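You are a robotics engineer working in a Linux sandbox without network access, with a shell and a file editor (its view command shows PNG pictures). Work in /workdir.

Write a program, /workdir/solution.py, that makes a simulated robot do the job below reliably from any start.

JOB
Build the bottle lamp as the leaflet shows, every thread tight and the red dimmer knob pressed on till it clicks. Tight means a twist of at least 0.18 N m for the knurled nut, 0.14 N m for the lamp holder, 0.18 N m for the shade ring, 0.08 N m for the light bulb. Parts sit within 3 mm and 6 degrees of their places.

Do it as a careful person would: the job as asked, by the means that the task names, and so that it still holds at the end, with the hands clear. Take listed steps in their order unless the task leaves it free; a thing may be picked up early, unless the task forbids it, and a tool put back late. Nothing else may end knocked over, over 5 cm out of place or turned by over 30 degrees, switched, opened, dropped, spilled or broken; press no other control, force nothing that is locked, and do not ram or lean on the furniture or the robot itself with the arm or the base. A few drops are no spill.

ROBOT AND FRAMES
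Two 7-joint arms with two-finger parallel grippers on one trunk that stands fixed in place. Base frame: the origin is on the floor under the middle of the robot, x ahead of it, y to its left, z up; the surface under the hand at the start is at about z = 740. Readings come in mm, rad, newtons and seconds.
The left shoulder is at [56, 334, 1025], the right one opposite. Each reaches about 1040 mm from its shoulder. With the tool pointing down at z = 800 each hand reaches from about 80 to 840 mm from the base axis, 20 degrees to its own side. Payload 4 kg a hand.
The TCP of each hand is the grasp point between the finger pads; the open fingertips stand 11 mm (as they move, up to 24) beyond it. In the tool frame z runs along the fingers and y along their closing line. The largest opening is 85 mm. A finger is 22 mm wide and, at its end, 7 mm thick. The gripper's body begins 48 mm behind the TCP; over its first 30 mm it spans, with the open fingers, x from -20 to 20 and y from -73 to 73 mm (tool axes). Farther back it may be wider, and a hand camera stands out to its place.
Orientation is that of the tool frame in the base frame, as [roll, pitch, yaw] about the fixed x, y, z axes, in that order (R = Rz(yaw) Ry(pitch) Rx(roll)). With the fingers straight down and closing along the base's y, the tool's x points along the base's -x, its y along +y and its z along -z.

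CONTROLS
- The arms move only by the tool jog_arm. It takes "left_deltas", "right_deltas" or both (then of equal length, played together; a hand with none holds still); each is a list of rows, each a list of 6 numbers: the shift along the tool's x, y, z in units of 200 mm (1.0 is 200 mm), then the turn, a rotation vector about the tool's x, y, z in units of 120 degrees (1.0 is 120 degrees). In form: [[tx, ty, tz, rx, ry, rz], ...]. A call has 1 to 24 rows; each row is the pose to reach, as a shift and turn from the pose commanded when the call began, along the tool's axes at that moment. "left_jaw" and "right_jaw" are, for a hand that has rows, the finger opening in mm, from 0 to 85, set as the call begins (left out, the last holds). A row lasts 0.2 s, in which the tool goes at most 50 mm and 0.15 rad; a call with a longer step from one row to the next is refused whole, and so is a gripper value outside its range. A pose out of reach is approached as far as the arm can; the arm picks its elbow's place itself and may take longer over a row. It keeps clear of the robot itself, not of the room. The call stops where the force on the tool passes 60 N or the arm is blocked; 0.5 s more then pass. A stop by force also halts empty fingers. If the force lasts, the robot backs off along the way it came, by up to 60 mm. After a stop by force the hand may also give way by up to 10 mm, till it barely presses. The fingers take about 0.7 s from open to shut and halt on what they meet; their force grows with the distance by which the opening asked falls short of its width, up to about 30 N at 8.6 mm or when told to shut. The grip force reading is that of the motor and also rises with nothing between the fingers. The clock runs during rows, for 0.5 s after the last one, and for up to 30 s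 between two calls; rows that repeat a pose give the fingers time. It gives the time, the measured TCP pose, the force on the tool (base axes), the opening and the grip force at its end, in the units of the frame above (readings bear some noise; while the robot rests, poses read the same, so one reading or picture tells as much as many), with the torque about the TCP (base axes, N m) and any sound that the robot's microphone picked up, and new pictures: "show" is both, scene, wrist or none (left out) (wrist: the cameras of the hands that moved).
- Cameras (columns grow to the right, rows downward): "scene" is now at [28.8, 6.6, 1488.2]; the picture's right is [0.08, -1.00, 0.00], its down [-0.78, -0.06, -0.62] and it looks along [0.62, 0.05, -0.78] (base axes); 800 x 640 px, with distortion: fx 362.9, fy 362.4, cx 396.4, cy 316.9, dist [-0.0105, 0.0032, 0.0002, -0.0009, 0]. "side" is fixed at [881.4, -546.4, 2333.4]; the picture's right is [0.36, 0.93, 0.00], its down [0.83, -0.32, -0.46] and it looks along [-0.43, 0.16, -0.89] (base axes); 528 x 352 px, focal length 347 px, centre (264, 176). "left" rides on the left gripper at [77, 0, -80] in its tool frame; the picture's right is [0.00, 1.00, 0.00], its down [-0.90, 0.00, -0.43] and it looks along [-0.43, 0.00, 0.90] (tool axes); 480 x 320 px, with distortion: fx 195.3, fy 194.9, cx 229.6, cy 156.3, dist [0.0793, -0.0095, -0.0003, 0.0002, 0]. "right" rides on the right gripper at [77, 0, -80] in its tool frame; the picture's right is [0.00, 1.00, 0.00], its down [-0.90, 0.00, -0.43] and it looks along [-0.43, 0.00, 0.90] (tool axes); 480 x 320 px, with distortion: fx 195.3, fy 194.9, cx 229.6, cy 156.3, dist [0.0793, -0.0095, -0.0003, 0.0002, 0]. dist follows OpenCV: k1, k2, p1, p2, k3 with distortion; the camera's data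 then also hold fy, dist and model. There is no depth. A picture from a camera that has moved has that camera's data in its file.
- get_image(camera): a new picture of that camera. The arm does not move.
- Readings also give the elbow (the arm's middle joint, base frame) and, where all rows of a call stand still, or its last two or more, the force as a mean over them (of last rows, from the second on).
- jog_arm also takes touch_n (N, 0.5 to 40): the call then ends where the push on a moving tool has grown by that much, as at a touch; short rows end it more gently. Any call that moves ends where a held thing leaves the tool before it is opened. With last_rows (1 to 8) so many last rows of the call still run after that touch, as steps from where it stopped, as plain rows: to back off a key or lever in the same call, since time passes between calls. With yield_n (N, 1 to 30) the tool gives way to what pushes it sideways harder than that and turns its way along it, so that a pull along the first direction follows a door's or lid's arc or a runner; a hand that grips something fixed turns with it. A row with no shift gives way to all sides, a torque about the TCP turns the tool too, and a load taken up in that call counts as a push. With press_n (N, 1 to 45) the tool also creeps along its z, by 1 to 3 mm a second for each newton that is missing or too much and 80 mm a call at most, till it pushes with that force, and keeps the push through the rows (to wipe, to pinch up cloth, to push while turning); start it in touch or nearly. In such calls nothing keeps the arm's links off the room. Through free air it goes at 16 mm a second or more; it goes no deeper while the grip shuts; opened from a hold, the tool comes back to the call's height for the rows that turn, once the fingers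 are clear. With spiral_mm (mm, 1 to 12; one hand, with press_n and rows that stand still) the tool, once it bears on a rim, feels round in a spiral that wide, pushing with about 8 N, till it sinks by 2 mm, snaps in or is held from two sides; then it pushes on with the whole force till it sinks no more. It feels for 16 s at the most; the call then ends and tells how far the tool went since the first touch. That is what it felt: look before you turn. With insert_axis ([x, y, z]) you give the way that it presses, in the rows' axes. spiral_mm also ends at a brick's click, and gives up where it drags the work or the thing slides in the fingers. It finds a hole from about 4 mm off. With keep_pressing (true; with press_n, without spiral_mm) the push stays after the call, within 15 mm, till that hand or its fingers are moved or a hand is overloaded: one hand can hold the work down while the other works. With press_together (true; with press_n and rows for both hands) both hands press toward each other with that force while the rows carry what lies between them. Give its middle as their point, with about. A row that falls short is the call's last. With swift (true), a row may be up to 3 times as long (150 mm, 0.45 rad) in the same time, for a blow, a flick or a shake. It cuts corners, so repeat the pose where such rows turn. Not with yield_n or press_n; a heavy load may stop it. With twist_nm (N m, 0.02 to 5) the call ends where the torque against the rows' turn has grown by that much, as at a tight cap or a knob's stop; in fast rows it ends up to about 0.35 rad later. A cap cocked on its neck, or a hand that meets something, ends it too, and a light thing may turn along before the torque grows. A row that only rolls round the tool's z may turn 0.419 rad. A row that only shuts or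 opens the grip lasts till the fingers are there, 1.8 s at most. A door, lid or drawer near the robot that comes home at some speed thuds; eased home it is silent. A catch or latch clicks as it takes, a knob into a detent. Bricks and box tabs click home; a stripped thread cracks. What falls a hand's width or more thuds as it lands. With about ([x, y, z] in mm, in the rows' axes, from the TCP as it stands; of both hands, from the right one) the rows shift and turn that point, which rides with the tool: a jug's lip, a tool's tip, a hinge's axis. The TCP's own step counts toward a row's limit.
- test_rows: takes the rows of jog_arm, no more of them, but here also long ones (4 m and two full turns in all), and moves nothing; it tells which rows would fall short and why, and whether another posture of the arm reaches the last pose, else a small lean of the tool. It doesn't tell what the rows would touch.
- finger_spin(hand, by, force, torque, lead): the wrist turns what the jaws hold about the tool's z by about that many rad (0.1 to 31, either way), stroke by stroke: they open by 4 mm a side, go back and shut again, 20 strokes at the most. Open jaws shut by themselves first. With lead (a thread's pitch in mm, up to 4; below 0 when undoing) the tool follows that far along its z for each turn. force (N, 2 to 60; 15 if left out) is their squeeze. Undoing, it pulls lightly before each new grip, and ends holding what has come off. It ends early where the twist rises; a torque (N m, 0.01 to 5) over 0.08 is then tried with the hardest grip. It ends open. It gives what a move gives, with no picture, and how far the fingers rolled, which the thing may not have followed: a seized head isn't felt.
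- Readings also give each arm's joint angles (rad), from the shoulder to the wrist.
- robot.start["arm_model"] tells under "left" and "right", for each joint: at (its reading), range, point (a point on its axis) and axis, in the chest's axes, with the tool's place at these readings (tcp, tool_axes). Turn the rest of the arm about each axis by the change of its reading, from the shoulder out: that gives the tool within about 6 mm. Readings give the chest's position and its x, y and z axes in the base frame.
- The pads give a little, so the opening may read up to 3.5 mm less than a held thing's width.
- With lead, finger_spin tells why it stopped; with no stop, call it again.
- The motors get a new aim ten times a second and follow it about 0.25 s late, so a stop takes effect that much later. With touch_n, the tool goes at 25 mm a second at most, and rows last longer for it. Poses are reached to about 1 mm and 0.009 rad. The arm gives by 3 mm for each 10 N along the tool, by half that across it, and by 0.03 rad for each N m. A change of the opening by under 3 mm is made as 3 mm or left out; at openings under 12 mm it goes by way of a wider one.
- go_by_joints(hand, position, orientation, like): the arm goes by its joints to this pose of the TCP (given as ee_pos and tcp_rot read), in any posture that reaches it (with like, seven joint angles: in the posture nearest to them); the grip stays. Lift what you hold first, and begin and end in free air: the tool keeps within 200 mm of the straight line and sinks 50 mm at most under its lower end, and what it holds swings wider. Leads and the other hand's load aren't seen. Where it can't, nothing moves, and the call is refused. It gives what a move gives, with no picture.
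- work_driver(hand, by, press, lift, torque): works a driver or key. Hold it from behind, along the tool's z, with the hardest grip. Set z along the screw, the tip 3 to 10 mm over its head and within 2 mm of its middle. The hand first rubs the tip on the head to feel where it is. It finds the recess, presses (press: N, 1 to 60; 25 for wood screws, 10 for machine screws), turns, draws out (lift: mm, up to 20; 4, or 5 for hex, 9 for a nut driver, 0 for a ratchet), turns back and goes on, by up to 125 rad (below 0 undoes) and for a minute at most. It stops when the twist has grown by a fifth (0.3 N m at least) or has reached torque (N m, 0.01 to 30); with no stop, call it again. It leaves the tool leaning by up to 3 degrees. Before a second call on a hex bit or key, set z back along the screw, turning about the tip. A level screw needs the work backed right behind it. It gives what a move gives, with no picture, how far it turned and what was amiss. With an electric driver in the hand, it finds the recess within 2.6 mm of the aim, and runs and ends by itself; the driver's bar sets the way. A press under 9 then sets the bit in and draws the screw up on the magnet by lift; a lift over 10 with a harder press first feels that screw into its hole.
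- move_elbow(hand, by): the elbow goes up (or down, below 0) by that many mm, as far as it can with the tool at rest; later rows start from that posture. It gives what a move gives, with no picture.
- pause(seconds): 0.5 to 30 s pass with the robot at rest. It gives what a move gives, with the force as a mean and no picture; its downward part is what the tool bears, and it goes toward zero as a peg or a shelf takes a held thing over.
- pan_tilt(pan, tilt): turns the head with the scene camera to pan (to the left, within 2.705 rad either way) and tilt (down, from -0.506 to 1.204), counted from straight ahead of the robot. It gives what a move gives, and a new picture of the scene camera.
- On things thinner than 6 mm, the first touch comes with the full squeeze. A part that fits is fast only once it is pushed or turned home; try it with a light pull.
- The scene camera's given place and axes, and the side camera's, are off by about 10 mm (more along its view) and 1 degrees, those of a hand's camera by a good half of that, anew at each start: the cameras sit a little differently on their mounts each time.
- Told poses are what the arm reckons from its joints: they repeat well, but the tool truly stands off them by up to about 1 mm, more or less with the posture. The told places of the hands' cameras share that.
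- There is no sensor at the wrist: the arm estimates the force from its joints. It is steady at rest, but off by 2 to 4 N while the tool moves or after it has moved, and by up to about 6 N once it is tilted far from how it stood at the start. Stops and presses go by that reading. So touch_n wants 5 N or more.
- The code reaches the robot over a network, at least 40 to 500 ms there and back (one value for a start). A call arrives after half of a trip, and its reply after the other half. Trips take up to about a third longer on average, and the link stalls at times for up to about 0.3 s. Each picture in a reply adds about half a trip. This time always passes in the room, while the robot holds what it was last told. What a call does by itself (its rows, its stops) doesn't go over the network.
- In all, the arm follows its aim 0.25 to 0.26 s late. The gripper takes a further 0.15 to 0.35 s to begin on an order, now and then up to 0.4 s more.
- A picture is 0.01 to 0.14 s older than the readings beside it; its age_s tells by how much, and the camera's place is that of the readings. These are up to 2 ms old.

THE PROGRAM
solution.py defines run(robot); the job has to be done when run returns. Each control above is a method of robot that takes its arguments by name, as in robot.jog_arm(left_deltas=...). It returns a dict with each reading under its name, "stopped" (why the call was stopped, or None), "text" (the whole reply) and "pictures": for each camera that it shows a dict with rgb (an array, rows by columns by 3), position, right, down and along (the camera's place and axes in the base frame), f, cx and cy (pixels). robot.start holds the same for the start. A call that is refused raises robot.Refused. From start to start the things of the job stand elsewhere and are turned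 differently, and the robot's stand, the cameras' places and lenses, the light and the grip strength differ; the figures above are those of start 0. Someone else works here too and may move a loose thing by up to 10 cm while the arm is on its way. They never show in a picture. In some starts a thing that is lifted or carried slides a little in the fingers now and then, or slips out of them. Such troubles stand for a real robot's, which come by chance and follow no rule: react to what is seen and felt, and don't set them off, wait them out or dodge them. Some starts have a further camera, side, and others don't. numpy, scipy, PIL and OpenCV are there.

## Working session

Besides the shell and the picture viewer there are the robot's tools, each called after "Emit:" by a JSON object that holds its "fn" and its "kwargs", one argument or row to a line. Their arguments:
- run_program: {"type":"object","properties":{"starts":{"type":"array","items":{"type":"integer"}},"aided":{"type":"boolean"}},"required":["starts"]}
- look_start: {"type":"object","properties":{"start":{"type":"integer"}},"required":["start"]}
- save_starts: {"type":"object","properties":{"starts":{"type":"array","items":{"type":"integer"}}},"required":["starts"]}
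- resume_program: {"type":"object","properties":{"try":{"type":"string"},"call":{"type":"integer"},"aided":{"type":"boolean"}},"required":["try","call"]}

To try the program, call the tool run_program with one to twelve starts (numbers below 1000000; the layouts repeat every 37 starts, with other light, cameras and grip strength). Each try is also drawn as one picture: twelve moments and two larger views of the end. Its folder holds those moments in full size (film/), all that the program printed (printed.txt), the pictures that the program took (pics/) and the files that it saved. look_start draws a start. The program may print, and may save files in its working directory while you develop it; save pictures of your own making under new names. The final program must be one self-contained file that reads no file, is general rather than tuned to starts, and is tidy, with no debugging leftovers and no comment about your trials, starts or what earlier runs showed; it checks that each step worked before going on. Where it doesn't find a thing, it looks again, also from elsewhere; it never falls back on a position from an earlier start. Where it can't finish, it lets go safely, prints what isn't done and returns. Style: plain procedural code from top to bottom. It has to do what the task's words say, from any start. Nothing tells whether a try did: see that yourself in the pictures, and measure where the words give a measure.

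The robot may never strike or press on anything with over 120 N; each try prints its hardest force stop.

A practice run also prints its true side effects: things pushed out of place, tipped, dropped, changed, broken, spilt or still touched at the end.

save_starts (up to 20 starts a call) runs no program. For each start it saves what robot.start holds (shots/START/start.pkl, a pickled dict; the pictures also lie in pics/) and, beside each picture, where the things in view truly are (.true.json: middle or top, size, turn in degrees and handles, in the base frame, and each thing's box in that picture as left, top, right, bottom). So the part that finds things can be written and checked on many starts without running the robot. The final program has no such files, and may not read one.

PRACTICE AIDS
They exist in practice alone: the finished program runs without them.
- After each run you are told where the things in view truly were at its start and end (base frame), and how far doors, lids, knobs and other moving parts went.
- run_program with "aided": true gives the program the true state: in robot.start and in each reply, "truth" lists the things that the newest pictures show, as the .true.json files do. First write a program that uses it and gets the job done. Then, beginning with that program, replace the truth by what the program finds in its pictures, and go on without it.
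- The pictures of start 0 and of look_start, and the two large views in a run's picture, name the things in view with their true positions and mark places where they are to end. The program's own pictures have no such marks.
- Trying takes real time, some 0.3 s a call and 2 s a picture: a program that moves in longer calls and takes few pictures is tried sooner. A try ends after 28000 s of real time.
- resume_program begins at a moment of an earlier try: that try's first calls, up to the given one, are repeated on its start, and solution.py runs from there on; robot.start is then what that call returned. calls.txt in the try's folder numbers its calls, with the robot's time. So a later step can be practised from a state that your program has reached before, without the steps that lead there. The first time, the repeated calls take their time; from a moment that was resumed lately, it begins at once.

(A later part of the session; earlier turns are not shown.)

```bash
cd /workdir && cat src/i_steps.py
```

```text
# ---------------------------------------------------------------- handling

def settle(hand, position, rot):
    """Moves straight to a pose and takes out what is left of the error."""
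    move(hand, position, rot, step=25.0)
    STATE["aim"][hand] = None
    if not STATE["reply"]["stopped"] and np.linalg.norm(pose(hand)[0] - position) > 0.4:
        move(hand, position, rot)
    if np.linalg.norm(pose(hand)[0] - position) > 3:
        raise StepFailed("the %s hand does not get to its pose" % hand)


def reach_down(hand, position, rot):
    """Lowers the open fingers round a part, and goes back if they meet something."""
    above = aim(hand)
    for _ in range(2):
        move(hand, position, rot, step=8.0, touch_n=8.0)
        if np.linalg.norm(pose(hand)[0] - position) < 2.5:
            return
    move(hand, *above)
    raise StepFailed("the fingers met something on their way down")


def grip(hand, name, place):
    """Shuts the fingers on a part and checks by their opening that they hold it."""
    jaw = opening(hand)
    if abs(set_jaw(hand, 0) - grip_width(name)) > 2.6:
        set_jaw(hand, jaw)
        return False
    position, rot = pose(hand)
    side = rot[:, 1]
    square = frame_along(unit(place["axis"] - side * (side @ place["axis"])), place["axis"])
    centre = place["centre"] - side * (side @ (place["centre"] - position))
    note_hold(hand, name, dict(carried(place, square), centre=centre), abs(place["axis"][2]) > 0.9999)
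    STATE["parts"].pop(name, None)
    return True


def pick(name, views, onward, least=-120.0):
    """Picks a loose part up in a way that suits what is to follow; gives the hand, or None if there is no such way."""
    for _ in range(3):
        grasp = plan_grasp(name, onward)
        if grasp is None or grasp["merit"] < least:
            return None
        hand, before = grasp["hand"], STATE["parts"][name]
        travel(hand, grasp["position"] + grasp["lift"], grasp["rot"], grasp["jaw"])
        views = views[-2:] + [look(hand)]
        if not track(name, views):
            raise StepFailed("it is no longer where it was")
        after = STATE["parts"][name]
        axis = after["axis"] * np.sign(after["axis"] @ before["axis"])
        change = after["centre"] - before["centre"]
        if np.linalg.norm(change) < 4 and abs(change[2]) < 1.2 and angle_between(axis, before["axis"]) < 5:
            break
    rot = frame_along(axis, before["axis"]) @ grasp["rot"]
    position = after["centre"] - rot @ grasp["hold"]["centre"]
    settle(hand, position + grasp["lift"], rot)
    reach_down(hand, position, rot)
    lift = grasp["lift"]
    if not grip(hand, name, carried(grasp["hold"], rot, position)):
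        shift(hand, lift)
        raise StepFailed("the fingers did not shut on it")
    if name != "foot" and apart(after["centre"], STATE["parts"]["foot"]["centre"]) < 20:
        lift = UP * max(lift[2], STEPS[name][1] + HOVER - underside(hand))
    shift(hand, lift, step=20.0)
    return hand


def underside(hand):
    return held_place(hand)["centre"][2] - half_height(STATE["held"][hand]["name"])


def release(hand, back=45.0):
    """Opens the fingers a little and draws them back from the part."""
    place = held_place(hand)
    name = STATE["held"].pop(hand)["name"]
    STATE["parts"][name] = place
    set_jaw(hand, grip_width(name) + 10)
    shift(hand, -back * aim(hand)[1][:, 2], step=25.0)


def set_down(hand):
    """Puts the held part on a free spot of the board; if it cannot be set down square, it is let go touching the board."""
    hold = STATE["held"][hand]
    name = hold["name"]
    merit, position, rot = plan_setting(hand, name, hold)
    if not np.isfinite(merit) or STATE["setbacks"] > 6:
        rot, spots = tool_rot(0.0), free_spots(name)[0]
        position = spots[apart(spots, rest_pose(hand)[0]).argmin()] - rot @ hold["centre"] * [1, 1, 0]
        position[2] += max(fingertip(0), (hold["spheres"][:, 2] + hold["spheres"][:, 3]).max())
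    travel(hand, position + 30 * UP, rot)
    move(hand, position - 5 * UP, rot, step=4.0, touch_n=10.0 if name == "foot" else 6.0)
    release(hand)


def pass_over(giver):
    """Passes the held part to the other hand, which then has it by its other end; gives that hand."""
    taker, name = other_hand(giver), STATE["held"][giver]["name"]
    merit, giving, (position, rot) = plan_passing(giver, name, dict(STATE["held"][giver], axis=UP))
    if not np.isfinite(merit):
        raise StepFailed("the hands cannot meet")
    travel(giver, *giving)
    planned = giving[0] + giving[1] @ STATE["held"][giver]["centre"]
    position = position + see_hold(look(giver))["centre"] - planned
    STATE["parked"][giver] = True
    try:
        travel(taker, position - 110 * rot[:, 2], rot, grip_width(name) + 20)
        settle(taker, position - 35 * rot[:, 2], rot)
        reach_down(taker, position, rot)
        if not grip(taker, name, held_place(giver)):
            raise StepFailed("the other hand did not get hold of it")
        release(giver, 110.0)
        del STATE["parts"][name]
    finally:
        if giver in STATE["held"] and not STATE["parked"][taker]:
            move(taker, position - 110 * rot[:, 2], rot)
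        STATE["parked"][giver] = False
    return taker


def fetch(name):
    """Picks a part up so that it can go onto the lamp, turning it over or moving it to a free spot first if need be."""
    for _ in range(3):
        views = [locate(name)]
        hand = pick(name, views, plan_placing, -60.0)
        if hand:
            return hand
        flipped = name not in SYMMETRIC and STATE["parts"][name]["axis"][2] < -0.8
        hand = pick(name, views, plan_passing) if flipped else None
        hand = pass_over(hand) if hand else pick(name, views, plan_setting)
        if not hand:
            break
        set_down(hand)
    raise StepFailed("there is no way to pick it up")


# ---------------------------------------------------------------- building

def press_down(hand, push, aside=0 * UP, **options):
    position, rot = aim(hand)
    jog(hand, [(position + aside, rot)] * 4, press_n=push, insert_axis=(rot.T @ -UP).tolist(), **options)


def lower_part(hand, name):
    """Slides the held part down to its seat or the start of its thread; tells whether it has come to rest there."""
    goal, searches, start = STEPS[name][0] + run_of(name), 0, pose(hand)[0]
    for _ in range(14):
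        before = underside(hand)
        shift(hand, (goal - 4 - before) * UP, step=5.0, touch_n=6.0)
        stuck, left = before - underside(hand) < 1.5, underside(hand) - goal
        if left < (min(0.65 * (STEPS[name][1] - goal), 6.5) if stuck else 1.3):
            return left > -2.8 or name != "bulb"
        if stuck and searches < 2:
            press_down(hand, 8.0, spiral_mm=4.0)
        searches += stuck
        if searches > 2 or apart(pose(hand)[0], start) > 7:
            break
    return False


def press_knob():
    """Presses on the knob with the shut fingers, harder each time and giving way sideways, until it clicks."""
    top = STATE["parts"]["knob"]["centre"] + half_height("knob") * UP
    merit, hand, position, rot = plan_push(top)
    if not np.isfinite(merit):
        raise StepFailed("no hand gets at it")
    travel(hand, position + 25 * UP, rot, 30)
    see_lamp(look(hand))
    position[:2] += STATE["parts"]["knob"]["centre"][:2] - top[:2]
    set_jaw(hand, 0)
    settle(hand, position + 12 * UP, rot)
    for _ in range(3):
        if pose(hand)[0][2] > position[2] + 4:
            move(hand, position - 2 * UP, rot, step=3.0, touch_n=6.0)
    for push in (15.0, 24.0, 32.0, 39.0, 45.0, 45.0):
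        if not STATE["clicked"]:
            press_down(hand, push, GIVE * np.array(STATE["reply"][hand + "_contact_force"]) * [1, 1, 0])
    if not STATE["clicked"]:
        shift(hand, -2.0 * UP, step=1.0)
    move(hand, position + 25 * UP, rot, step=15.0)
    set_jaw(hand, 30)


def line_up(hand):
    """Brings the held part upright just above its place on the lamp, going by a picture of both."""
    name = STATE["held"][hand]["name"]
    for _ in range(4):
        merit, position, rot = plan_placing(hand, name, STATE["held"][hand])
        if not np.isfinite(merit):
            break
        travel(hand, position + plan_peek(hand, position, rot), rot)
        view = look(hand)
        place, before = see_hold(view), STATE["parts"]["foot"]["centre"]
        try:
            see_lamp(view, posts_of(name, place))
        except LampMoved:
            continue
        if name == "shade" and apart(before, STATE["parts"]["foot"]["centre"]) < 3.5:
            note_place("foot", upright((before + STATE["parts"]["foot"]["centre"]) / 2))
        if name == "knob" and not find_shaft([view], posts_of(name, place)):
            raise StepFailed("its shaft is not to be seen")
        if angle_between(place["axis"], UP) < 8:
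            rot = frame_along(UP, place["axis"]) @ pose(hand)[1]
            centre = np.r_[seat_of(name)["centre"][:2], STEPS[name][1] + HOVER + half_height(name)]
            settle(hand, centre - rot @ STATE["held"][hand]["centre"], rot)
            return
    raise StepFailed("it cannot go onto the lamp as it is held")


def put_on(name):
    """Takes a part from the table to its seat on the lamp."""
    hand = fetch(name)
    for _ in range(3):
        line_up(hand)
        above = aim(hand)
        if lower_part(hand, name):
            release(hand)
            return
        move(hand, *above, step=15.0)
    raise StepFailed("it does not go down to its seat")


def screw_down(name):
    """Grips a threaded part from above and turns it until the twist tells that it is tight."""
    run, pitch, twist, tips = THREADS[name]
    rise = STATE["parts"][name]["centre"][2] - seat_of(name)["centre"][2]
    position = np.r_[seat_of(name)["centre"][:2], STEPS[name][0] + rise + tips + fingertip(grip_width(name))]
    merit, hand, rot = plan_spin(position)
    if not np.isfinite(merit):
        raise StepFailed("no hand gets above it")
    travel(hand, position + 30 * UP, rot, grip_width(name) + 16)
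    see_lamp(look(hand))
    position[:2] = seat_of(name)["centre"][:2]
    settle(hand, position + 30 * UP, rot)
    reach_down(hand, position, rot)
    for turns in range(1, 4 + int(run / pitch)):
        stopped = call("finger_spin", hand=hand, by=6.25, lead=pitch, torque=twist)["stopped"]
        STATE["aim"][hand] = None
        if stopped:
            break
        creep = pose(hand)[0][2] - (position[2] - min(turns * pitch, rise))
        if abs(creep) > 1.0:
            shift(hand, -creep * UP)
    shift(hand, (position[2] + 30 - pose(hand)[0][2]) * UP, jaw=grip_width(name) + 16, step=20.0)
    return "twist" in (stopped or "")


def fit_part(name):
    """One step of the leaflet: puts a part on, checks that it sits, and presses it home or tightens it if need be."""
    if STATE["lamp unsure"] or ease_at(STATE["parts"]["foot"]["centre"]) < -1:
        ready_foot("foot")
    place = STATE["parts"].get(name)
    last = place["centre"] if place else STATE["lost at"].get(name)
    nearby = last is not None and apart(last, seat_of(name)["centre"]) < (20 if place else 60)
    if not nearby or see_on_lamp(name) is None:
        put_on(name)
        if see_on_lamp(name) is None and see_on_lamp(name) is None:
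            raise StepFailed("it does not sit right on the lamp")
    if name == "knob" and not STATE["clicked"]:
        press_knob()
        if see_on_lamp(name) is None or not STATE["clicked"]:
            raise StepFailed("it has not clicked home")
    if name in THREADS:
        tight, rise = screw_down(name), see_on_lamp(name)
        if rise is None or rise > 2.5 or not tight:
            raise StepFailed("it is not screwed home yet")


def slide_lamp():
    """Takes the lamp by its bottle, or else its rod, and slides it along the board to where the hands get above it."""
    width = 2 * radius_of("bottle") if "bottle" in STATE["built"] else grip_width("foot")
    way, before = way_to_slide(), STATE["parts"]["foot"]["centre"]
    merit, hand, position, rot = plan_sliding(way, width + 26)
    if not np.isfinite(merit):
        raise StepFailed("no hand gets hold of the lamp")
    travel(hand, position - 60 * rot[:, 2], rot, width + 26)
    see_lamp(look(hand))
    position += STATE["parts"]["foot"]["centre"] - before
    reach_down(hand, position, rot)
    if abs(set_jaw(hand, 0) - width) < 4:
        shift(hand, way, step=6.0)
    set_jaw(hand, width + 26)
    note_place("foot", upright(STATE["parts"]["foot"]["centre"] + (pose(hand)[0] - position) * [1, 1, 0]))
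    shift(hand, -60 * rot[:, 2], step=20.0)


def ready_foot(name):
    """The leaflet's first step: sees that the foot stands within reach, and finds which way it is turned."""
    view = locate(name)
    if ease_at(STATE["parts"][name]["centre"]) < 2:
        if STATE["built"]:
            slide_lamp()
        elif pick(name, [view], plan_setting):
            free_hands()
        view = locate(name)
    top = np.r_[STATE["parts"][name]["centre"][:2], FOOT_TOP]
    if ease_at(top) < 0:
        raise StepFailed("the foot stands out of reach")
    views = [view, look_at(top, SHAFT_RADIUS, (280, 340, 420), 30 if STATE["built"] else 15)]
    if not find_shaft(views, part_posts([name, "knob"])):
        raise StepFailed("the dimmer is not to be seen")
    if "carrier" in STATE["built"]:
        STATE["parts"]["carrier"]["spoke"] = find_spoke(views, "carrier", STATE["parts"]["carrier"])
    STATE["lamp unsure"] = False


# ---------------------------------------------------------------- the job

def free_hands():
    """Sets down what the hands hold, and opens fingers that have shut on nothing or on the rod."""
    for hand in HANDS:
        if hand not in STATE["held"] and opening(hand) < 14:
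            set_jaw(hand, 30)
    for hand in list(STATE["held"]):
        set_down(hand)


def persist(step, name):
    """Tries a step until it has worked; tells whether it has."""
    STATE["looks"] = []
    for setbacks in range(8):
        STATE["setbacks"] = setbacks
        try:
            free_hands()
            step(name)
            return True
        except (StepFailed, STATE["robot"].Refused, ValueError, LookupError) as trouble:
            print("%s: %s" % (name, trouble))
    return False


def about_to_roll_off(name):
    place = STATE["parts"][name]
    return seen_from("board", place["centre"])[0] < -BOARD_HALF[0] and abs(place["axis"][2]) < 0.7


def check_table(_):
    """Takes a closer look at parts that the survey left in doubt, and moves those that might roll off the table onto the board."""
    for name in STEPS if STATE["setbacks"] < 3 else ():
        if name not in STATE["parts"] or not convincing(name, STATE["parts"][name], 0.75) or about_to_roll_off(name):
            view = locate(name)
            if about_to_roll_off(name) and pick(name, [view], plan_setting):
                free_hands()


def leave_start(_):
    """Lifts both hands and takes them out to their sides, elbows up."""
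    for hand in HANDS:
        move(hand, np.maximum(pose(hand)[0], [0, -2000, 1085]))
        unwind(hand)


def withdraw(_):
    for hand in HANDS:
        if not STATE["parked"][hand]:
            park(hand)


def run(robot):
    STATE.clear()
    STATE.update({"robot": robot, "reply": robot.start, "arms": {hand: arm_model(robot.start, hand) for hand in HANDS},
                  "aim": {}, "parked": dict.fromkeys(HANDS, False), "held": {}, "clicked": False,
                  "mounts": {}, "wood": {}, "pictures": {}, "parts": {}, "built": [], "fallen": set(), "lost at": {},
                  "surveyed": False, "lamp unsure": False, "setbacks": 0, "random": np.random.default_rng(1)})
    set_frame("board", 600.0, 0.0, 0.0)
    set_frame("leaflet", 2000.0, 0.0, 0.0)
    steps = [(leave_start, "start"), (survey, "survey"), (check_table, "table"), (ready_foot, "foot")]
    steps += [(fit_part, name) for name in STEPS]
    while steps and persist(*steps[0]):
        steps.pop(0)
    persist(withdraw, "hands")
    print("Not done: " + ", ".join(name for _, name in steps) if steps else "The lamp is built.")
```

```bash
cd /workdir && cat src/h_plan.py
```

```text
# ---------------------------------------------------------------- planning

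def room(gaps, enough):
    """Merit of gaps: 0 where they are wide enough, and falling steeply once they are closed."""
    return np.minimum(gaps, enough) - enough + 8 * np.minimum(gaps, 0)


def holds(name):
    """Ways to hold a part: the tool's angle to its axis, its middle in the tool frame, and how sure the grip is (0 to 5)."""
    low, high, _ = GRIPS[name]
    width = grip_width(name)
    angles, across, depth = combinations(np.arange(-70, 181, 10), (-6, -3, 0, 3, 6), (2, 3.5, 5, 6.5, 8, 10, 13, 16))
    rots = tool_rot(0, angles)
    spots = np.stack([across, 0 * across, fingertip(width) - depth], 1)
    contact = spots[:, None] + rots[:, None, 2] * np.linspace(-0.5, 0.5, 9)[:, None] * (high - low)
    sure = np.clip(3 - corner_gap(np.abs(contact[..., 0]) - 8, contact[..., 2] - fingertip(width) + 3), 0, 5).mean(1)
    centres = spots - rots[:, 2] * ((low + high) / 2 - half_height(name))
    hand = placed(hand_spheres(width + 4), -(rots @ centres[..., None])[..., 0], rots)
    gaps = post_gaps(*hand, posts_of(name, upright(0 * UP), 0.3))
    keep = (sure > 1.2) & (gaps[:, :24].min(1) > 1.0) & (gaps[:, 24:].min(1) > 3)
    return angles[keep], centres[keep], sure[keep] - 0.03 * np.abs(across[keep])


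def grasps(name):
    """Poses of the tool that hold a loose part with the fingers clear of the floor, with their angles and merits."""
    place = STATE["parts"][name]
    angles, centres, sure = holds(name)
    spheres, rows = hand_spheres(grip_width(name))[:24], []
    for sign in (1, -1) if name in SYMMETRIC else (1,):
        frame = np.array([place["spoke"], np.cross(sign * place["axis"], place["spoke"]), sign * place["axis"]]).T
        for turn in np.arange(45, 360, 90) if name == "carrier" else heading(frame[2]) + np.arange(0, 360, 10):
            rots = frame @ tool_rot(turn, angles)
            positions = place["centre"] - (rots @ centres[..., None])[..., 0]
            usable = (rots[:, 2, 2] < -0.35) & (np.abs(rots[:, 2, 1]) < 0.4) & (floor_gaps(*placed(spheres, positions, rots)).min(1) > 1.2)
            merits = 4 * (sure - 5) - 0.1 * np.abs(angles - GRIPS[name][2]) - 25 * np.abs(rots[:, 2, 1])
            for angle in np.unique(angles[usable]):
                alike = np.flatnonzero(usable & (angles == angle))
                rows += [(positions[k], rots[k], angle, sign, merits[k]) for k in alike[np.argsort(-merits[alike])[:4]]]
    return [np.array(column) for column in zip(*rows)]


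def plan_grasp(name, onward):
    """The best way to pick a part up, or None; onward(hand, name, hold) gives the merit of what is to follow."""
    place, width, posts = STATE["parts"][name], grip_width(name), obstacles([name])
    found = grasps(name)
    if not found:
        return None
    positions, rots, angles, signs, merits = found
    top = place["centre"][2] + reach_along(name, place["axis"], UP)
    lifts = unit(UP - rots[:, :, 1] * rots[:, 2, 1:2]) * np.maximum(top + 36 - positions[:, 2:], 30)
    shut = hand_gaps(positions, rots, width, posts)[1]
    by_jaw = []
    for spare, price in ((16, 0), (8, 3)):
        _, fingers, rest = np.array([hand_gaps(positions + s * lifts, rots, width + spare, posts) for s in (0, 0.5, 1)]).transpose(1, 0, 2)
        by_jaw.append(np.where(np.minimum(fingers[2], rest[2]) > 3, -price, -np.inf)
                      + 2 * room(np.minimum(fingers.min(0), shut), 4) + room(rest.min(0), 14))
    merits = merits + np.max(by_jaw, axis=0) + jitter(len(merits))
    merits = np.array([merits + reach_merit(hand, [positions, positions + lifts, positions + lifts + 25 * UP], rots) - 10
                       + room(forearm_gaps(hand, positions, rots, posts), 14) for hand in HANDS])
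    best, best_merit, tried = None, -120.0, []
    for side, k in zip(*np.unravel_index(np.argsort(-merits, axis=None), merits.shape)):
        if merits[side, k] <= best_merit:
            break
        hold = carried(dict(place, axis=signs[k] * place["axis"]), rots[k].T, -rots[k].T @ positions[k])
        kind = (side, angles[k], round(heading(frame_along(hold["axis"]).T @ hold["spoke"]) % 90 / 10) * (name in SPOKED))
        alike = [centre for other, centre in tried if other == kind]
        if len(alike) < 3 and all(np.linalg.norm(centre - hold["centre"]) > 0.5 for centre in alike):
            tried.append((kind, hold["centre"]))
            merit = merits[side, k] + onward(HANDS[side], name, hold)[0]
            if merit > best_merit:
                best_merit = merit
                best = {"hand": HANDS[side], "hold": hold, "position": positions[k], "rot": rots[k], "lift": lifts[k],
                        "jaw": width + (16 if by_jaw[0][k] >= by_jaw[1][k] else 8), "merit": merit}
    return best


def plan_placing(hand, name, hold):
    """Merit of putting a part on the lamp as it is held, and the pose of the tool just above the lamp."""
    seat, base = seat_of(name), frame_along(hold["axis"]).T
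    turns = np.arange(0, 360, 15)
    rots = turned_by(heading(seat["spoke"]) - heading(base @ hold["spoke"]) + turns) @ base
    down = seat["centre"] + run_of(name) * UP - rots @ hold["centre"]
    rise = STEPS[name][1] + HOVER - STEPS[name][0] - run_of(name)
    stations = [down + height * UP for height in np.linspace(0, rise, 3 + int(rise / 25))] + [down - 45 * rots[:, :, 2]]
    merits = reach_merit(hand, stations + [down + (rise + 20) * UP], rots) - 10 - 20 * (name in SPOKED) * (turns % 90 > 0)
    if np.isfinite(merits).any():
        positions, repeated, posts = np.vstack(stations), np.tile(rots, (len(stations), 1, 1)), obstacles([name])
        _, fingers, rest = hand_gaps(positions, repeated, grip_width(name) + 8, posts)
        rest = np.minimum(rest, forearm_gaps(hand, positions, repeated, posts))
        fingers, rest = (gaps.reshape(len(stations), -1).min(0) for gaps in (fingers, rest))
        merits = merits + 2 * room(fingers, 1) + np.where(rest > 2, room(rest, 12) + 0.03 * (rest - 40), -np.inf) + jitter(len(rots)) / 2
    best = merits.argmax()
    return merits[best], down[best] + rise * UP, rots[best]


def plan_peek(hand, position, rot):
    """The offset from above the lamp at which the camera sees the lamp past the held part."""
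    hold = STATE["held"][hand]
    name, last = hold["name"], lamp_parts()[-1]
    top = np.r_[seat_of(name)["centre"][:2], STEPS[name][1]]
    probes = top + circle(9.0, 8)
    if last not in ("foot", "knob"):
        probes = np.vstack([probes, STATE["parts"][last]["centre"] + circle(radius_of(last) + 3, 8)])
    offsets = np.vstack([circle(radius, 12) + lift * UP for radius in (30, 45, 60, 80, 105, 130) for lift in (3, 30)])
    rots, posts = np.tile(rot, (len(offsets), 1, 1)), obstacles()
    view = make_view(STATE["pictures"][hand], hand, (position, rot), opening(hand))
    seen = in_sight(view, probes - offsets[:, None], posts_of(name, carried(hold, rot, position))).mean(1)
    gaps = np.min([clearance(hand, position + share * offsets, rots, opening(hand), posts) for share in (0.35, 0.7, 1)], axis=0)
    merits = 80 * seen - 0.15 * np.linalg.norm(offsets, axis=1) + 2 * room(gaps, 10) + jitter(len(offsets))
    return offsets[(merits + np.maximum(reach_merit(hand, [position + offsets, position + 0 * offsets], rots), -500)).argmax()]


def plan_spin(position):
    """Merit, hand and orientation for gripping straight from above at a point."""
    rots = tool_rot(np.arange(-180, 180, 15))
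    stations = [np.tile(position + height * UP, (len(rots), 1)) for height in (-10, 30)]
    choices = []
    for hand in HANDS:
        merits = reach_merit(hand, stations, rots) - 0.5 * np.abs(elbow_up(hand, stations[0], rots)[2][:, 6]) - STATE["parked"][hand]
        choices.append((merits.max(), hand, rots[merits.argmax()]))
    return max(choices, key=lambda choice: choice[0])


def plan_push(point):
    """Merit, hand and pose for pressing straight down on a point with the lowest edge of the shut fingertips."""
    azimuths, tilts = combinations(np.arange(-180, 180, 15), (-30, -22, -15, 15, 22, 30, 40))
    rots, posts = tool_rot(azimuths, tilts), obstacles(["knob"])
    edges = np.stack([-10 * np.sign(tilts), 0 * tilts, np.full(len(tilts), fingertip(0))], 1)
    positions = point - (rots @ edges[..., None])[..., 0]
    choices = []
    for hand in HANDS:
        gaps = np.min([clearance(hand, positions + rise * UP, rots, width, posts) for rise, width in ((0, 0), (25, 30))], axis=0)
        merits = (reach_merit(hand, [positions, positions + 25 * UP], rots) + np.where(gaps > 5, room(gaps, 14), -np.inf)
                  - 0.2 * np.abs(tilts) - 2 * STATE["parked"][hand] + jitter(len(rots)))
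        choices.append((merits.max(), hand, positions[merits.argmax()], rots[merits.argmax()]))
    return max(choices, key=lambda choice: choice[0])


def ease_at(spot):
    """How easily a lamp on this spot can be screwed together from above: up to 10, or -inf."""
    return plan_spin(np.r_[spot[:2], STEPS["shade"][1]])[0]


def way_to_slide():
    """A short, free way along the board that takes the lamp to a handy spot."""
    foot, posts = STATE["parts"]["foot"]["centre"], np.array(obstacles(lamp_parts()))
    ways = np.pad(disc(160, 16), ((0, 0), (0, 1)))
    gaps = np.min([(apart((foot + share * ways)[:, None], posts) - posts[:, 2]).min(1) for share in (0.33, 0.67, 1)], axis=0)
    ease = np.array([min(ease_at(foot + way), 6.0) for way in ways])
    overhang = np.maximum(np.abs(seen_from("board", foot + ways).T) + 60 - BOARD_HALF, 0).sum(1)
    return ways[(3 * ease + room(gaps - radius_of("foot"), 10) - overhang - 0.05 * np.linalg.norm(ways, axis=1)).argmax()]


def plan_sliding(way, width):
    """Merit, hand and pose for holding the lamp low down from the side all along a way."""
    azimuths, tilts, heights = combinations(np.arange(-180, 180, 15), (-80, -65, 50, 65, 80), (820, 835, 850))
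    rots, loose = tool_rot(azimuths, tilts), obstacles(lamp_parts())
    positions = np.r_[STATE["parts"]["foot"]["centre"][:2], 0] + heights[:, None] * UP - 4 * rots[:, :, 2]
    before = [positions - back * rots[:, :, 2] for back in (0, 30, 60)]
    after = [station + share * way for station in before for share in (0.5, 1)]
    choices = []
    for hand in HANDS:
        gaps = np.min([clearance(hand, station, rots, width, posts) for stations, posts in ((before, obstacles()), (after, loose))
                       for station in stations], axis=0)
        merits = (reach_merit(hand, before + after, rots) + np.where(gaps > 3, 2 * room(gaps, 10), -np.inf)
                  - 0.1 * (heights - 820) + jitter(len(rots)))
        choices.append((merits.max(), hand, positions[merits.argmax()], rots[merits.argmax()]))
    return max(choices, key=lambda choice: choice[0])


def free_spots(name):
    """The best free spots on the board for a part, and their merits."""
    extent = 83.0 if name == "carrier" else radius_of(name) if name in ("foot", "shade") else size_of(name)
    xs, ys = combinations(*[np.arange(extent + 2 - half, half - extent - 2, 12.0) for half in BOARD_HALF])
    spots, posts = np.array([on_board(x, y) for x, y in zip(xs, ys)]), np.array(obstacles([name]))
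    gaps = (apart(spots[:, None], posts) - posts[:, 2]).min(1) - extent
    shoulders = np.array([apart(spots, STATE["arms"][hand]["shoulder"]) for hand in HANDS])
    merits = np.where(gaps > 6, 0.4 * room(gaps, 45), -np.inf) - 0.05 * np.maximum(shoulders.max(0) - 600, 0) + jitter(len(spots))
    if name == "foot":
        merits -= 0.5 * np.maximum(shoulders.min(0) - 575, 0)
    best = np.argsort(-merits)[:8]
    return spots[best], merits[best] - merits.max()


def plan_setting(hand, name, hold):
    """Merit of setting a part down on a free spot as it is held, upright if that can be, and the pose of the tool there."""
    angle = np.degrees(np.arctan2(hold["axis"][0], -hold["axis"][2]))
    spots, spot_merits = free_spots(name)
    rests = [(tilt, wrap(angle + sign * tilt)) for tilt in LOOKS[name][1] for sign in (1, -1) if (name, tilt) != ("bulb", 0)]
    best, posts = (-np.inf, None, None), obstacles([name])
    for tilt, tool_tilt in set(rests):
        if abs(tool_tilt) < 75:
            which, azimuths = combinations(range(len(spots)), np.arange(-180, 180, 20))
            rots = tool_rot(azimuths, tool_tilt)
            centres = spots[which.astype(int)] + UP * (settled(name, spots[0], rots[0] @ hold["axis"])[0][2] - BOARD_Z)
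            positions = centres - rots @ hold["centre"]
            floor, fingers, rest = hand_gaps(positions, rots, grip_width(name) + 12, posts)
            merits = (spot_merits[which.astype(int)] + reach_merit(hand, [positions, positions + 50 * UP], rots) - 10 - tilt / 6
                      + np.minimum(floor, 0) + room(np.min([fingers, rest, forearm_gaps(hand, positions, rots, posts)], axis=0), 14))
            best = max(best, (merits.max(), positions[merits.argmax()], rots[merits.argmax()]), key=lambda choice: choice[0])
    return best


def plan_passing(giver, name, hold):
    """Merit of passing a part, held by its lower end, to the other hand, and the poses of both hands as they meet."""
    if hold["axis"][2] < 0.99:
        return -np.inf, None, None
    taker, posts, side = other_hand(giver), obstacles([name]), 1.0 if giver == "left" else -1.0
    x, y, z, swing, roll, quarter = combinations((380, 460), (-130, 0, 130), (1000, 1130), (-25, 0, 25), range(-180, 180, 45), (-90, 90))
    centres, azimuths = np.stack([x, y, z], 1), swing - 90 * side
    giving = tool_rot(azimuths, 90) @ turned_by(roll)
    taking = giving @ np.diag([1.0, -1.0, -1.0]) @ turned_by(quarter)
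    low, high, _ = GRIPS[name]
    reach = fingertip(grip_width(name)) + max(low, min((low + high) / 2 - 10, high - 20)) - half_height(name)
    poses = [(giver, centres - giving @ hold["centre"], giving), (taker, centres - reach * taking[:, :, 2], taking)]
    merits = jitter(len(centres))
    for hand, positions, rots in poses:
        stations = [positions - back * rots[:, :, 2] for back in (0, 110)]
        gaps = np.min([hand_gaps(station, rots, 85, posts) for station in stations], axis=(0, 1))
        gaps = np.min([gaps, forearm_gaps(hand, positions, rots, posts), post_gaps(centres, np.full(len(centres), 85.0), posts)], axis=0)
        merits = merits + reach_merit(hand, stations, rots) - 10 + room(gaps, 25)
    best = merits.argmax()
    return merits[best], *[(positions[best], rots[best]) for _, positions, rots in poses]
```

```bash
cd /workdir && cat src/f_find.py; cat tmp/onlamp.py tmp/onlamp2.py tmp/replay.py
```

```text
# ---------------------------------------------------------------- finding things in pictures

def top_view(views, material, middle, half, height):
    """A grid on the table and how much of a material the views show at that height above it."""
    ticks = [np.arange(-span, span + 1, 3.0) for span in half]
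    flat = middle[:2] + np.stack(np.meshgrid(*ticks, indexing="ij"), -1)
    grid = np.concatenate([flat, rest_height(flat)[..., None] + height], -1)
    total, weight = 0.0, 0.02
    for view in views:
        share = in_sight(view, grid) * np.minimum(1, 350 / np.linalg.norm(grid - eye_of(view)[0], axis=-1)) ** 3
        total, weight = total + share * sample(material_map(view, material), project(view, grid)), weight + share
    return grid, (total / weight).astype(np.float32)


def find_leaflet(views):
    """Finds the line on which the leaflet stands."""
    grid, paper = top_view(views, "white", on_board(270, 150), (210, 480), 3.0)
    local = grid[:61, :161, :2] - grid[30, 80, :2]
    best = (-np.inf,)
    for yaw in np.arange(-24.0, 24.1, 1.5):
        behind, along = local @ level(yaw)[:2], local @ level(yaw + 90)[:2]
        kernel = (np.abs(behind) < 18) * (np.abs(along) < 205) * np.sign(behind)
        votes = cv2.filter2D(paper, -1, kernel.astype(np.float32), borderType=cv2.BORDER_CONSTANT)
        best = max(best, (votes.max(), yaw, votes.argmax()))
    set_frame("leaflet", *grid.reshape(-1, 3)[best[2], :2], best[1])


def on_table(points):
    """Which points lie on the open part of the table."""
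    x, y = seen_from("board", points)
    behind, along = seen_from("leaflet", points)
    return (x > -208) & (x < 330) & (np.abs(y) < np.where(x > 70, 495, 630)) & ((behind < -8) | (np.abs(along) > 300))


def rest_height(points):
    """Height of whatever a small thing would lie on at these points."""
    heights = floor_height(points)
    if "foot" in STATE["parts"]:
        heights = np.where(apart(points, STATE["parts"]["foot"]["centre"]) < 70, FOOT_TOP, heights)
    return heights


def candidates(views, name, tilt, middle, half, count):
    """The places where the views best show a patch of this part's colour and size."""
    standing = tilt in (0, 180)
    height = 28.0 if name == "foot" else min(reach_along(name, leaning(0, tilt), -UP) * (1.6 if standing else 1.0), 65.0)
    size = radius_of(name) if standing else np.sqrt(radius_of(name) * half_height(name))
    grid, shown = top_view(views, LOOKS[name][0], middle, half, height)
    ticks = np.arange(-int(size / 3 + 5), int(size / 3 + 5) + 1) * 3.0
    radii = np.hypot(ticks, ticks[:, None])
    hole = SHAPES[name][:, 0].min() if standing and name != "shade" else 0.0
    inside, around = (radii < size) & (radii > hole - 1), (radii > size + 3) & (radii < size + 13)
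    votes = cv2.filter2D(shown, -1, (inside / inside.sum() - 0.7 * around / around.sum()).astype(np.float32)) * on_table(grid)
    found = []
    while len(found) < count and votes.max() > 0.12:
        peak = grid.reshape(-1, 3)[votes.argmax()]
        found.append((float(votes.max()), peak))
        votes[apart(grid, peak) < 1.3 * size + 6] = 0
    return found


def evidence(view, name, centre, axis, moves, blockers=()):
    """How much of a part the view shows, and for each move of the part how well its colour and its edges fit."""
    inner, areas = surface(view, SHAPES[name], centre, axis, blockers)
    points, outward, behind = outline(view, SHAPES[name], centre, axis, blockers, 3.0)
    if areas.sum() < 0.15 or len(points) < 5:
        return 0.0, np.zeros(len(moves)), np.zeros(len(moves))
    middle = areas @ inner / areas.sum()
    shifts = project(view, middle + moves) - project(view, middle)
    shown = material_map(view, LOOKS[name][0])
    colour = sample(shown, project(view, inner) + shifts[:, None]) @ areas / areas.sum()
    pixels, normals = in_picture(view, points, outward)
    normals *= np.sign(((project(view, points + outward) - pixels) * normals).sum(1))[:, None]
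    if behind.any():
        colour *= 1 - 0.7 * sample(shown, (pixels + 3.0 * normals)[behind] + shifts[:, None]).mean(1)
    weight = areas.sum() * min(1.0, 250 / np.linalg.norm(eye_of(view)[0] - centre)) ** 2
    return weight, colour, edge_votes(view, pixels + shifts[:, None], normals)


def best_move(views, name, centre, axis, moves, blockers=()):
    """Tries these moves of a part; gives how well the best one fits the views, and where it leads."""
    total, weights = 0.0, 0.03
    for view in views:
        weight, colour, edges = evidence(view, name, centre, axis, moves, blockers)
        total, weights = total + weight * colour * (0.3 + edges), weights + weight
    return float(total.max() / weights), centre + moves[total.argmax()]


def level_moves(radius):
    return np.pad(disc(radius, radius / 7), ((0, 0), (0, 1)))


def rated(views, name, centre, axis, blockers=()):
    """A place with how well it suits the views (0 to 1): its edges, its score, and its merit, which also counts its size."""
    total, edges, length, weights = 0.0, 0.0, 0.0, 0.0
    for view in views:
        weight, colour, _ = evidence(view, name, centre, axis, np.zeros((1, 3)), blockers)
        if weight:
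            points, outward, _ = outline(view, SHAPES[name], centre, axis, blockers)
            found = trace(view, points, outward, 1.5)
            sharp = np.mean(found[2] * (np.abs(misfit(view, points, found)) < 0.9 * found[2]))
            total, edges, weights = total + weight * colour[0] * (0.15 + 0.85 * sharp), edges + weight * sharp, weights + weight
            length += weight * len(points) * np.linalg.norm(eye_of(view)[0] - centre) / view["focal"][0]
    score = total / (weights + 0.03) * (1.0 if on_table(centre) else 0.3)
    flipped = axis[2] < -0.7 and name not in SYMMETRIC and name not in STATE["fallen"]
    merit = score * (length / (weights + 1e-9) / 100) ** 0.25 * (0.75 if flipped else 1.0)
    return dict(lying(centre, axis), edges=edges / (weights + 0.03), score=score, merit=merit)


def convincing(name, fit, share=1.0):
    """Whether a fit is good enough to act on; the bar sinks a little with each setback."""
    return fit.get("score", 1.0) > share * (0.27 if name in ("ring", "shade") else 0.4) * (1 - 0.06 * STATE["setbacks"])


def best_views(views, name, centre, blockers, count=4):
    """The views that show most of a part."""
    probes = centre + 0.6 * radius_of(name) * np.vstack([UP, circle(1.0, 6) + 0.3 * UP])
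    merits = [in_sight(view, probes, blockers).mean() ** 2 / np.linalg.norm(eye_of(view)[0] - centre) for view in views]
    return [views[k] for k in np.argsort(merits)[::-1][:count] if merits[k] > 0]


def settled(name, centre, axis):
    """Middle and axis of a part that rests on level ground at this spot, about as it is turned."""
    axis = -axis if name in SYMMETRIC and axis[2] < 0 else axis
    tilt = min(LOOKS[name][1], key=lambda tilt: abs(tilt - angle_between(axis, UP)))
    axis = leaning(heading(axis), tilt)
    ground = (floor_height if name == "foot" else rest_height)(centre)
    tips = 4.2 if name == "carrier" and tilt else 0.0
    return np.r_[centre[:2], ground + tips + reach_along(name, axis, -UP)], axis


def ways_to_lean(name, centre, axis):
    """Axes for a part that may lean here: over the board's edge, or on something next to it."""
    extent = max(radius_of(name), half_height(name) * np.hypot(*axis[:2]))
    around = circle(extent, 16)
    heights = floor_height(centre + around)
    if np.ptp(heights) > 0:
        downhill = unit((heights.mean() - heights) @ around)
        return [axis, Rotation.from_rotvec(np.cross(UP, downhill) * np.ptp(heights) / extent).apply(axis)]
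    kin = [other for other, place in STATE["parts"].items() if other == name or apart(place["centre"], centre) < 15]
    gap = thing_gaps(centre[None], np.array([extent]), part_posts(kin) + fixtures())[0]
    return [axis] if gap < 2 else []


def grounded(name, centre, axis):
    """The middle of a part that is let down or raised until it just touches the board or the table."""
    corners = (SHAPES[name][:, None, :1] * circle(1.0, 24) + SHAPES[name][:, None, 1:2] * UP) @ frame_along(axis).T
    centre = centre + 12 * UP
    for _ in range(6):
        centre = centre - floor_gaps(centre + corners, 0.0).min() * UP
    return centre


def fit_leaning(views, name, centre, axis, blockers):
    """Fits a part that may have any tilt but touches the ground."""
    for _ in range(3):
        centre, axis, _ = refine(views, SHAPES[name], grounded(name, centre, axis), axis, (3, 3, 1), (8, 8), (1.75,), blockers)
    centre = refine(views, SHAPES[name], grounded(name, centre, axis), axis, (2, 2, 0), reaches=(1.25,), blockers=blockers)[0]
    return rated(views, name, centre, axis, blockers)


def swing_bulb(views, centre, axis, blockers):
    """Swings a lying bulb about its globe to where the views show most of its neck and cap; gives its middle and axis."""
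    out = np.mean(GRIPS["bulb"][:2]) - half_height("bulb")
    globe, axes = centre + out * axis, [leaning(*angles) for angles in zip(*combinations(range(0, 360, 10), range(59, 108, 12)))]
    votes = np.zeros(len(axes))
    for view, (k, axis) in itertools.product(views, enumerate(axes)):
        points, outward, _ = outline(view, SHAPES["bulb"], globe - out * axis, axis, blockers)
        neck = np.linalg.norm(points - globe, axis=1) > radius_of("bulb") + 2
        votes[k] += (trace(view, points[neck], outward[neck], 1.5)[2] - 0.4).sum()
    return globe - out * axes[votes.argmax()], axes[votes.argmax()]


def on_lamp(name, centre):
    """Whether a part with this middle is up on the lamp rather than on the table or the foot."""
    foot = STATE["parts"].get("foot")
    return bool(name != "foot" and foot and apart(centre, foot["centre"]) < 20 and centre[2] > FOOT_TOP + size_of(name) + 3)


def polish(views, name, centre, axis, blockers):
    """Fits a resting part to the edges; it may lean where something can tilt it and the views call for it."""
    if on_lamp(name, centre):
        best = rated(views, name, *refine(views, SHAPES[name], centre, axis, (2, 2, 0.3), (0.5, 0.5), blockers=blockers)[:2], blockers)
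    else:
        rest, rest_axis = settled(name, centre, axis)
        fit = refine(views, SHAPES[name], rest, rest_axis, (3, 3, 0), (0, 8 * (abs(rest_axis[2]) < 0.99)), blockers=blockers)
        best = rated(views, name, *fit[:2], blockers)
        for start in ways_to_lean(name, centre, axis) if name != "foot" else []:
            spot = best_move(views[-2:], name, grounded(name, centre, start), start, level_moves(7.0), blockers)[1]
            fit = fit_leaning(views, name, spot, start, blockers)
            if 0.93 * fit["merit"] > best["merit"]:
                best = dict(fit, merit=0.93 * fit["merit"])
    return dict(best, spoke=find_spoke(views, name, best, blockers)) if name in SPOKED else best


def fit_at(views, name, spot, tilt, blockers):
    """The fits of a part that rests with this tilt near a spot."""
    views = best_views(views, name, spot, blockers)
    if not views:
        return []
    blockers = blocking(views, spot, 2 * size_of(name), blockers)
    turns = [0] if tilt in (0, 180) else range(0, 180 if name in SYMMETRIC else 360, 20)
    radius = 5 + 0.3 * max(radius_of(name), half_height(name) * (name != "foot"))
    rests = [settled(name, spot, leaning(turn, tilt)) for turn in turns]
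    tries = [(*best_move(views[:3], name, centre, axis, level_moves(radius), blockers), axis) for centre, axis in rests]
    tries = sorted(tries, key=lambda entry: -entry[0])[:2]
    fits = [polish(views, name, best_move(views, name, centre, axis, level_moves(radius / 3), blockers)[1], axis, blockers)
            for score, centre, axis in tries if score > max(0.08, 0.8 * tries[0][0])]
    if name == "bulb" and tilt and fits and fits[0]["score"] > 0.3:
        fits.append(polish(views, name, *swing_bulb(views[:2], fits[0]["centre"], fits[0]["axis"], blockers), blockers))
    return fits


def search(views, name, middle, half, blockers, count=4):
    """The fair fits of a part within a region, one for each spot, the best one first."""
    found = []
    for tilt in LOOKS[name][1]:
        for vote, spot in candidates(views, name, tilt, middle, half, count):
            if vote > 0.6 * max([fit["score"] for fit in found], default=0):
                found += fit_at(views, name, spot, tilt, blockers)
    found = sorted((fit for fit in found if fit["score"] > 0.15), key=lambda fit: -fit["merit"])
    return [fit for k, fit in enumerate(found) if all(apart(fit["centre"], better["centre"]) > 15 for better in found[:k])]


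def find_spoke(views, name, place, blockers=()):
    """The direction of one of the four spokes of the carrier or the shade."""
    frame, turns = frame_along(place["axis"]), np.arange(0.0, 90.0, 1.5)
    radii = np.arange(26, 72, 4) if name == "carrier" else np.arange(14, 40, 3)
    points = np.array([spoke_points(name, dict(place, spoke=frame @ level(turn)), radii) for turn in turns])
    votes = sum((sample(material_map(view, "brass"), project(view, points)) * in_sight(view, points, blockers)).sum(1) for view in views)
    votes = np.maximum(votes - 0.5 * (votes.max() + np.median(votes)), 0)
    return frame @ level(np.degrees(np.angle(votes @ np.exp(4j * np.radians(turns)))) / 4)


def find_shaft(views, blockers=()):
    """Looks for the dimmer's shaft, a light dot on the dark foot, or the knob on it, and notes it; tells whether it stood out."""
    capped = "knob" in STATE["built"]
    section = SHAPES["knob"] if capped else turned(tube(0, 3, 9))
    half = section[:, 1].max()
    middle = np.r_[STATE["parts"]["foot"]["centre"][:2], FOOT_TOP + 2 * half]
    tops = middle + np.vstack([circle(SHAFT_RADIUS + off, 400) for off in (-1, 0, 1)])
    blockers = [*blockers, (*middle[:2], 8.0, FOOT_TOP, STEPS["cup"][1])]
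    total, count = 0.0, 0.2
    for view in views:
        if capped:
            stands_out = sample(material_map(view, "red"), project(view, tops[:, None] + circle(7.0, 8))).mean(1) - 0.4
        else:
            light = np.log(cv2.GaussianBlur(view["rgb"][..., 2], (0, 0), 0.7) + 12)
            stands_out = sample(light, project(view, tops)) - sample(light, project(view, tops[:, None] + circle(7.0, 8))).max(1)
        seen = in_sight(view, tops, blockers)
        total, count = total + seen * stands_out, count + seen
    votes = total / count
    if votes.max() < 0.12:
        return False
    top = tops[votes > votes.max() - 0.02].mean(0) if capped else tops[votes.argmax()]
    top = refine(views, section, top - half * UP, UP, (1.5, 1.5, 0), reaches=(2.0 if capped else 1.25, 1.0), blockers=blockers)[0]
    STATE["shaft"] = (top - middle) * [1, 1, 0]
    if capped:
        STATE["parts"]["knob"] = upright(top)
    return True
exec(open('/workdir/dev/vis.py').read())
import copy
rows=[]
def tilt_of(rot):return round(-Rotation.from_matrix(rot@np.diag([1.,-1,-1])).as_euler('ZXY',degrees=True)[2]/5)*5
names=list(STEPS)
_r=rated
for d in [d for r in sys.argv[2:] for d in sorted(glob.glob('/workdir/runs/%s*'%r))]:
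    run,s=os.path.basename(d).split('_start');s=int(s);L=runlog(run,s)
    for k,e in enumerate(L):
        n=e['step']
        if n not in STEPS or e['ctx'][-2:]!=['see_on_lamp','look_at']:continue
        for control in (0,1):
            v=adopt(e,s);look_at=lambda *a,**k:v;got=[]
            def rated(*a):got.append(_r(*a));return got[-1]
            m=n
            if control:
                if n=='shade' or not ok:continue
                STATE['parts'],STATE['built']=keep;m=names[names.index(n)+1];STATE['parts'].pop(m,None)
            try:r=see_on_lamp(m)
            except StepFailed as x:print(run,s,k,m,x);ok=False;continue
            ok=r is not None;keep=copy.deepcopy((STATE['parts'],STATE['built']))
            f=max(got,key=lambda g:g['score']);t=e['all'][NAMES[m]];p=STATE['parts'].get(m,f)
            dz=p['centre'][2]-true_place(e,m)[0][2] if r is None else r-(true_place(e,m)[0][2]-seat_of(m)['centre'][2])
            rows.append((m,control,tilt_of(e['pose'][1]),f['score'],f['edges'],r,dz,run,s,k))
pickle.dump(rows,open(sys.argv[1],'wb'))
import pickle,sys,numpy as np
rows=[r for f in sys.argv[1:] for r in pickle.load(open(f,'rb'))]
for n in dict.fromkeys(r[0] for r in rows):
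    for c in (0,1):
        out=[]
        for t in sorted(set(r[2] for r in rows)):
            R=[r for r in rows if r[:3]==(n,c,t)]
            if R and not c:out.append('%d:n%d s%.2f/%.2f e%.2f dz%.1f/%.1f miss%d'%(t,len(R),min(r[3] for r in R),np.median([r[3] for r in R]),min(r[4] for r in R),min(r[6] for r in R),max(r[6] for r in R),sum(r[5] is None for r in R)))
        R=[r for r in rows if r[:2]==(n,1)]
        if c and R:print('     absent: n%d max s%.2f e%.2f accepted %d'%(len(R),max(r[3] for r in R),max(r[4] for r in R),sum(r[5] is not None for r in R)))
        elif not c:print('%-11s'%n,' | '.join(out))
exec(open('/workdir/dev/vis.py').read())
# replay.py what run:start ...   (what: inspect, lamp, hold, track)
what=sys.argv[1].split(',');only=os.environ.get('ONLY')
def D(n,p,e):
    t=e['all'][NAMES[n]];c=true_place(e,n)[0];tilt=angle_between(p['axis'],UP)
    dt=min(tilt,180-tilt)-min(t['tilt'],180-t['tilt']) if n in SYMMETRIC else tilt-t['tilt']
    return p['centre']-c,dt
def F(d,dt):return '%5.1f %5.1f %5.1f t%3.0f%s'%(*d,dt,' !!' if np.hypot(*d[:2])>2.2 or abs(d[2])>2.5 or abs(dt)>5 else '')
for a in sys.argv[2:]:
    run,s=a.split(':');s=int(s);L=runlog(run,s)
    for k,e in enumerate(L):
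        n=e['step'];ctx=e['ctx']
        if n not in LOOKS or (only and n not in only.split(',')):continue
        v=adopt(e,s);look_at=lambda *a,**k:v;pose=lambda h:v['tool'];tag='%d#%d %-11s'%(s,k,n)
        try:
            if 'inspect' in what and ctx[-2:]==['inspect','look_at'] and n in STATE['parts']:
                ok=inspect(n);p=STATE['parts'].get(n);print(tag,'inspect',p and '%.2f %.2f %s'%(p.get('score',0),p.get('edges',0),F(*D(n,p,e))))
            if 'track' in what and ctx[-1:]==['pick']:
                ok=track(n,[V(L[k-1]),v]);p=STATE['parts'][n];r=rated([v],n,p['centre'],p['axis'],blocking([v],p['centre'],2*size_of(n),part_posts([n])));print(tag,'track',ok,'%.2f %.2f %s'%(r['score'],r['edges'],F(*D(n,p,e))))
            if 'lamp' in what and ctx[-2:]==['see_on_lamp','look_at']:
                _r=rated;got=[]
                def rated(*a):got.append(_r(*a));return got[-1]
                try:r=see_on_lamp(n)
                finally:rated=_r
                print(tag,'on lamp',None if r is None else round(r,1),'true %.0f'%(e['all'][NAMES[n]]['foot_top_z'][0]-STEPS[n][0]),' / '.join('%.2f %.2f %s'%(p['score'],p['edges'],F(*D(n,p,e))) for p in got[:1 if np.allclose(got[0]['centre'],got[1]['centre'],atol=1) else 2]),'foot',D('foot',STATE['parts']['foot'],e)[0][:2].round(1))
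            if 'hold' in what and ctx[-1:]==['line_up']:
                h=STATE['held'][v['hand']]
                if 'stood' not in h:
                    j=max(j for j in range(k) if L[j]['ctx'][-1:]==['pick']);h['stood']=abs((L[j]['pose'][1].T@UP)@h['axis'])>0.9999
                    if L[k-1]['ctx'][-1:]!=['pick']:continue
                g=held_place(v['hand']);_r=refine;got=[]
                def refine(*a,**k):got.append(_r(*a,**k));return got[-1]
                try:p=see_hold(v)
                finally:refine=_r
                print(tag,'hold prior',F(*D(n,g,e)),'| fit',F(*D(n,p,e)),'| %.2f alt %.2f'%(got[-1][2],max(x[2] for x in got[:-1])))
        except StepFailed as x:print(tag,x)
```

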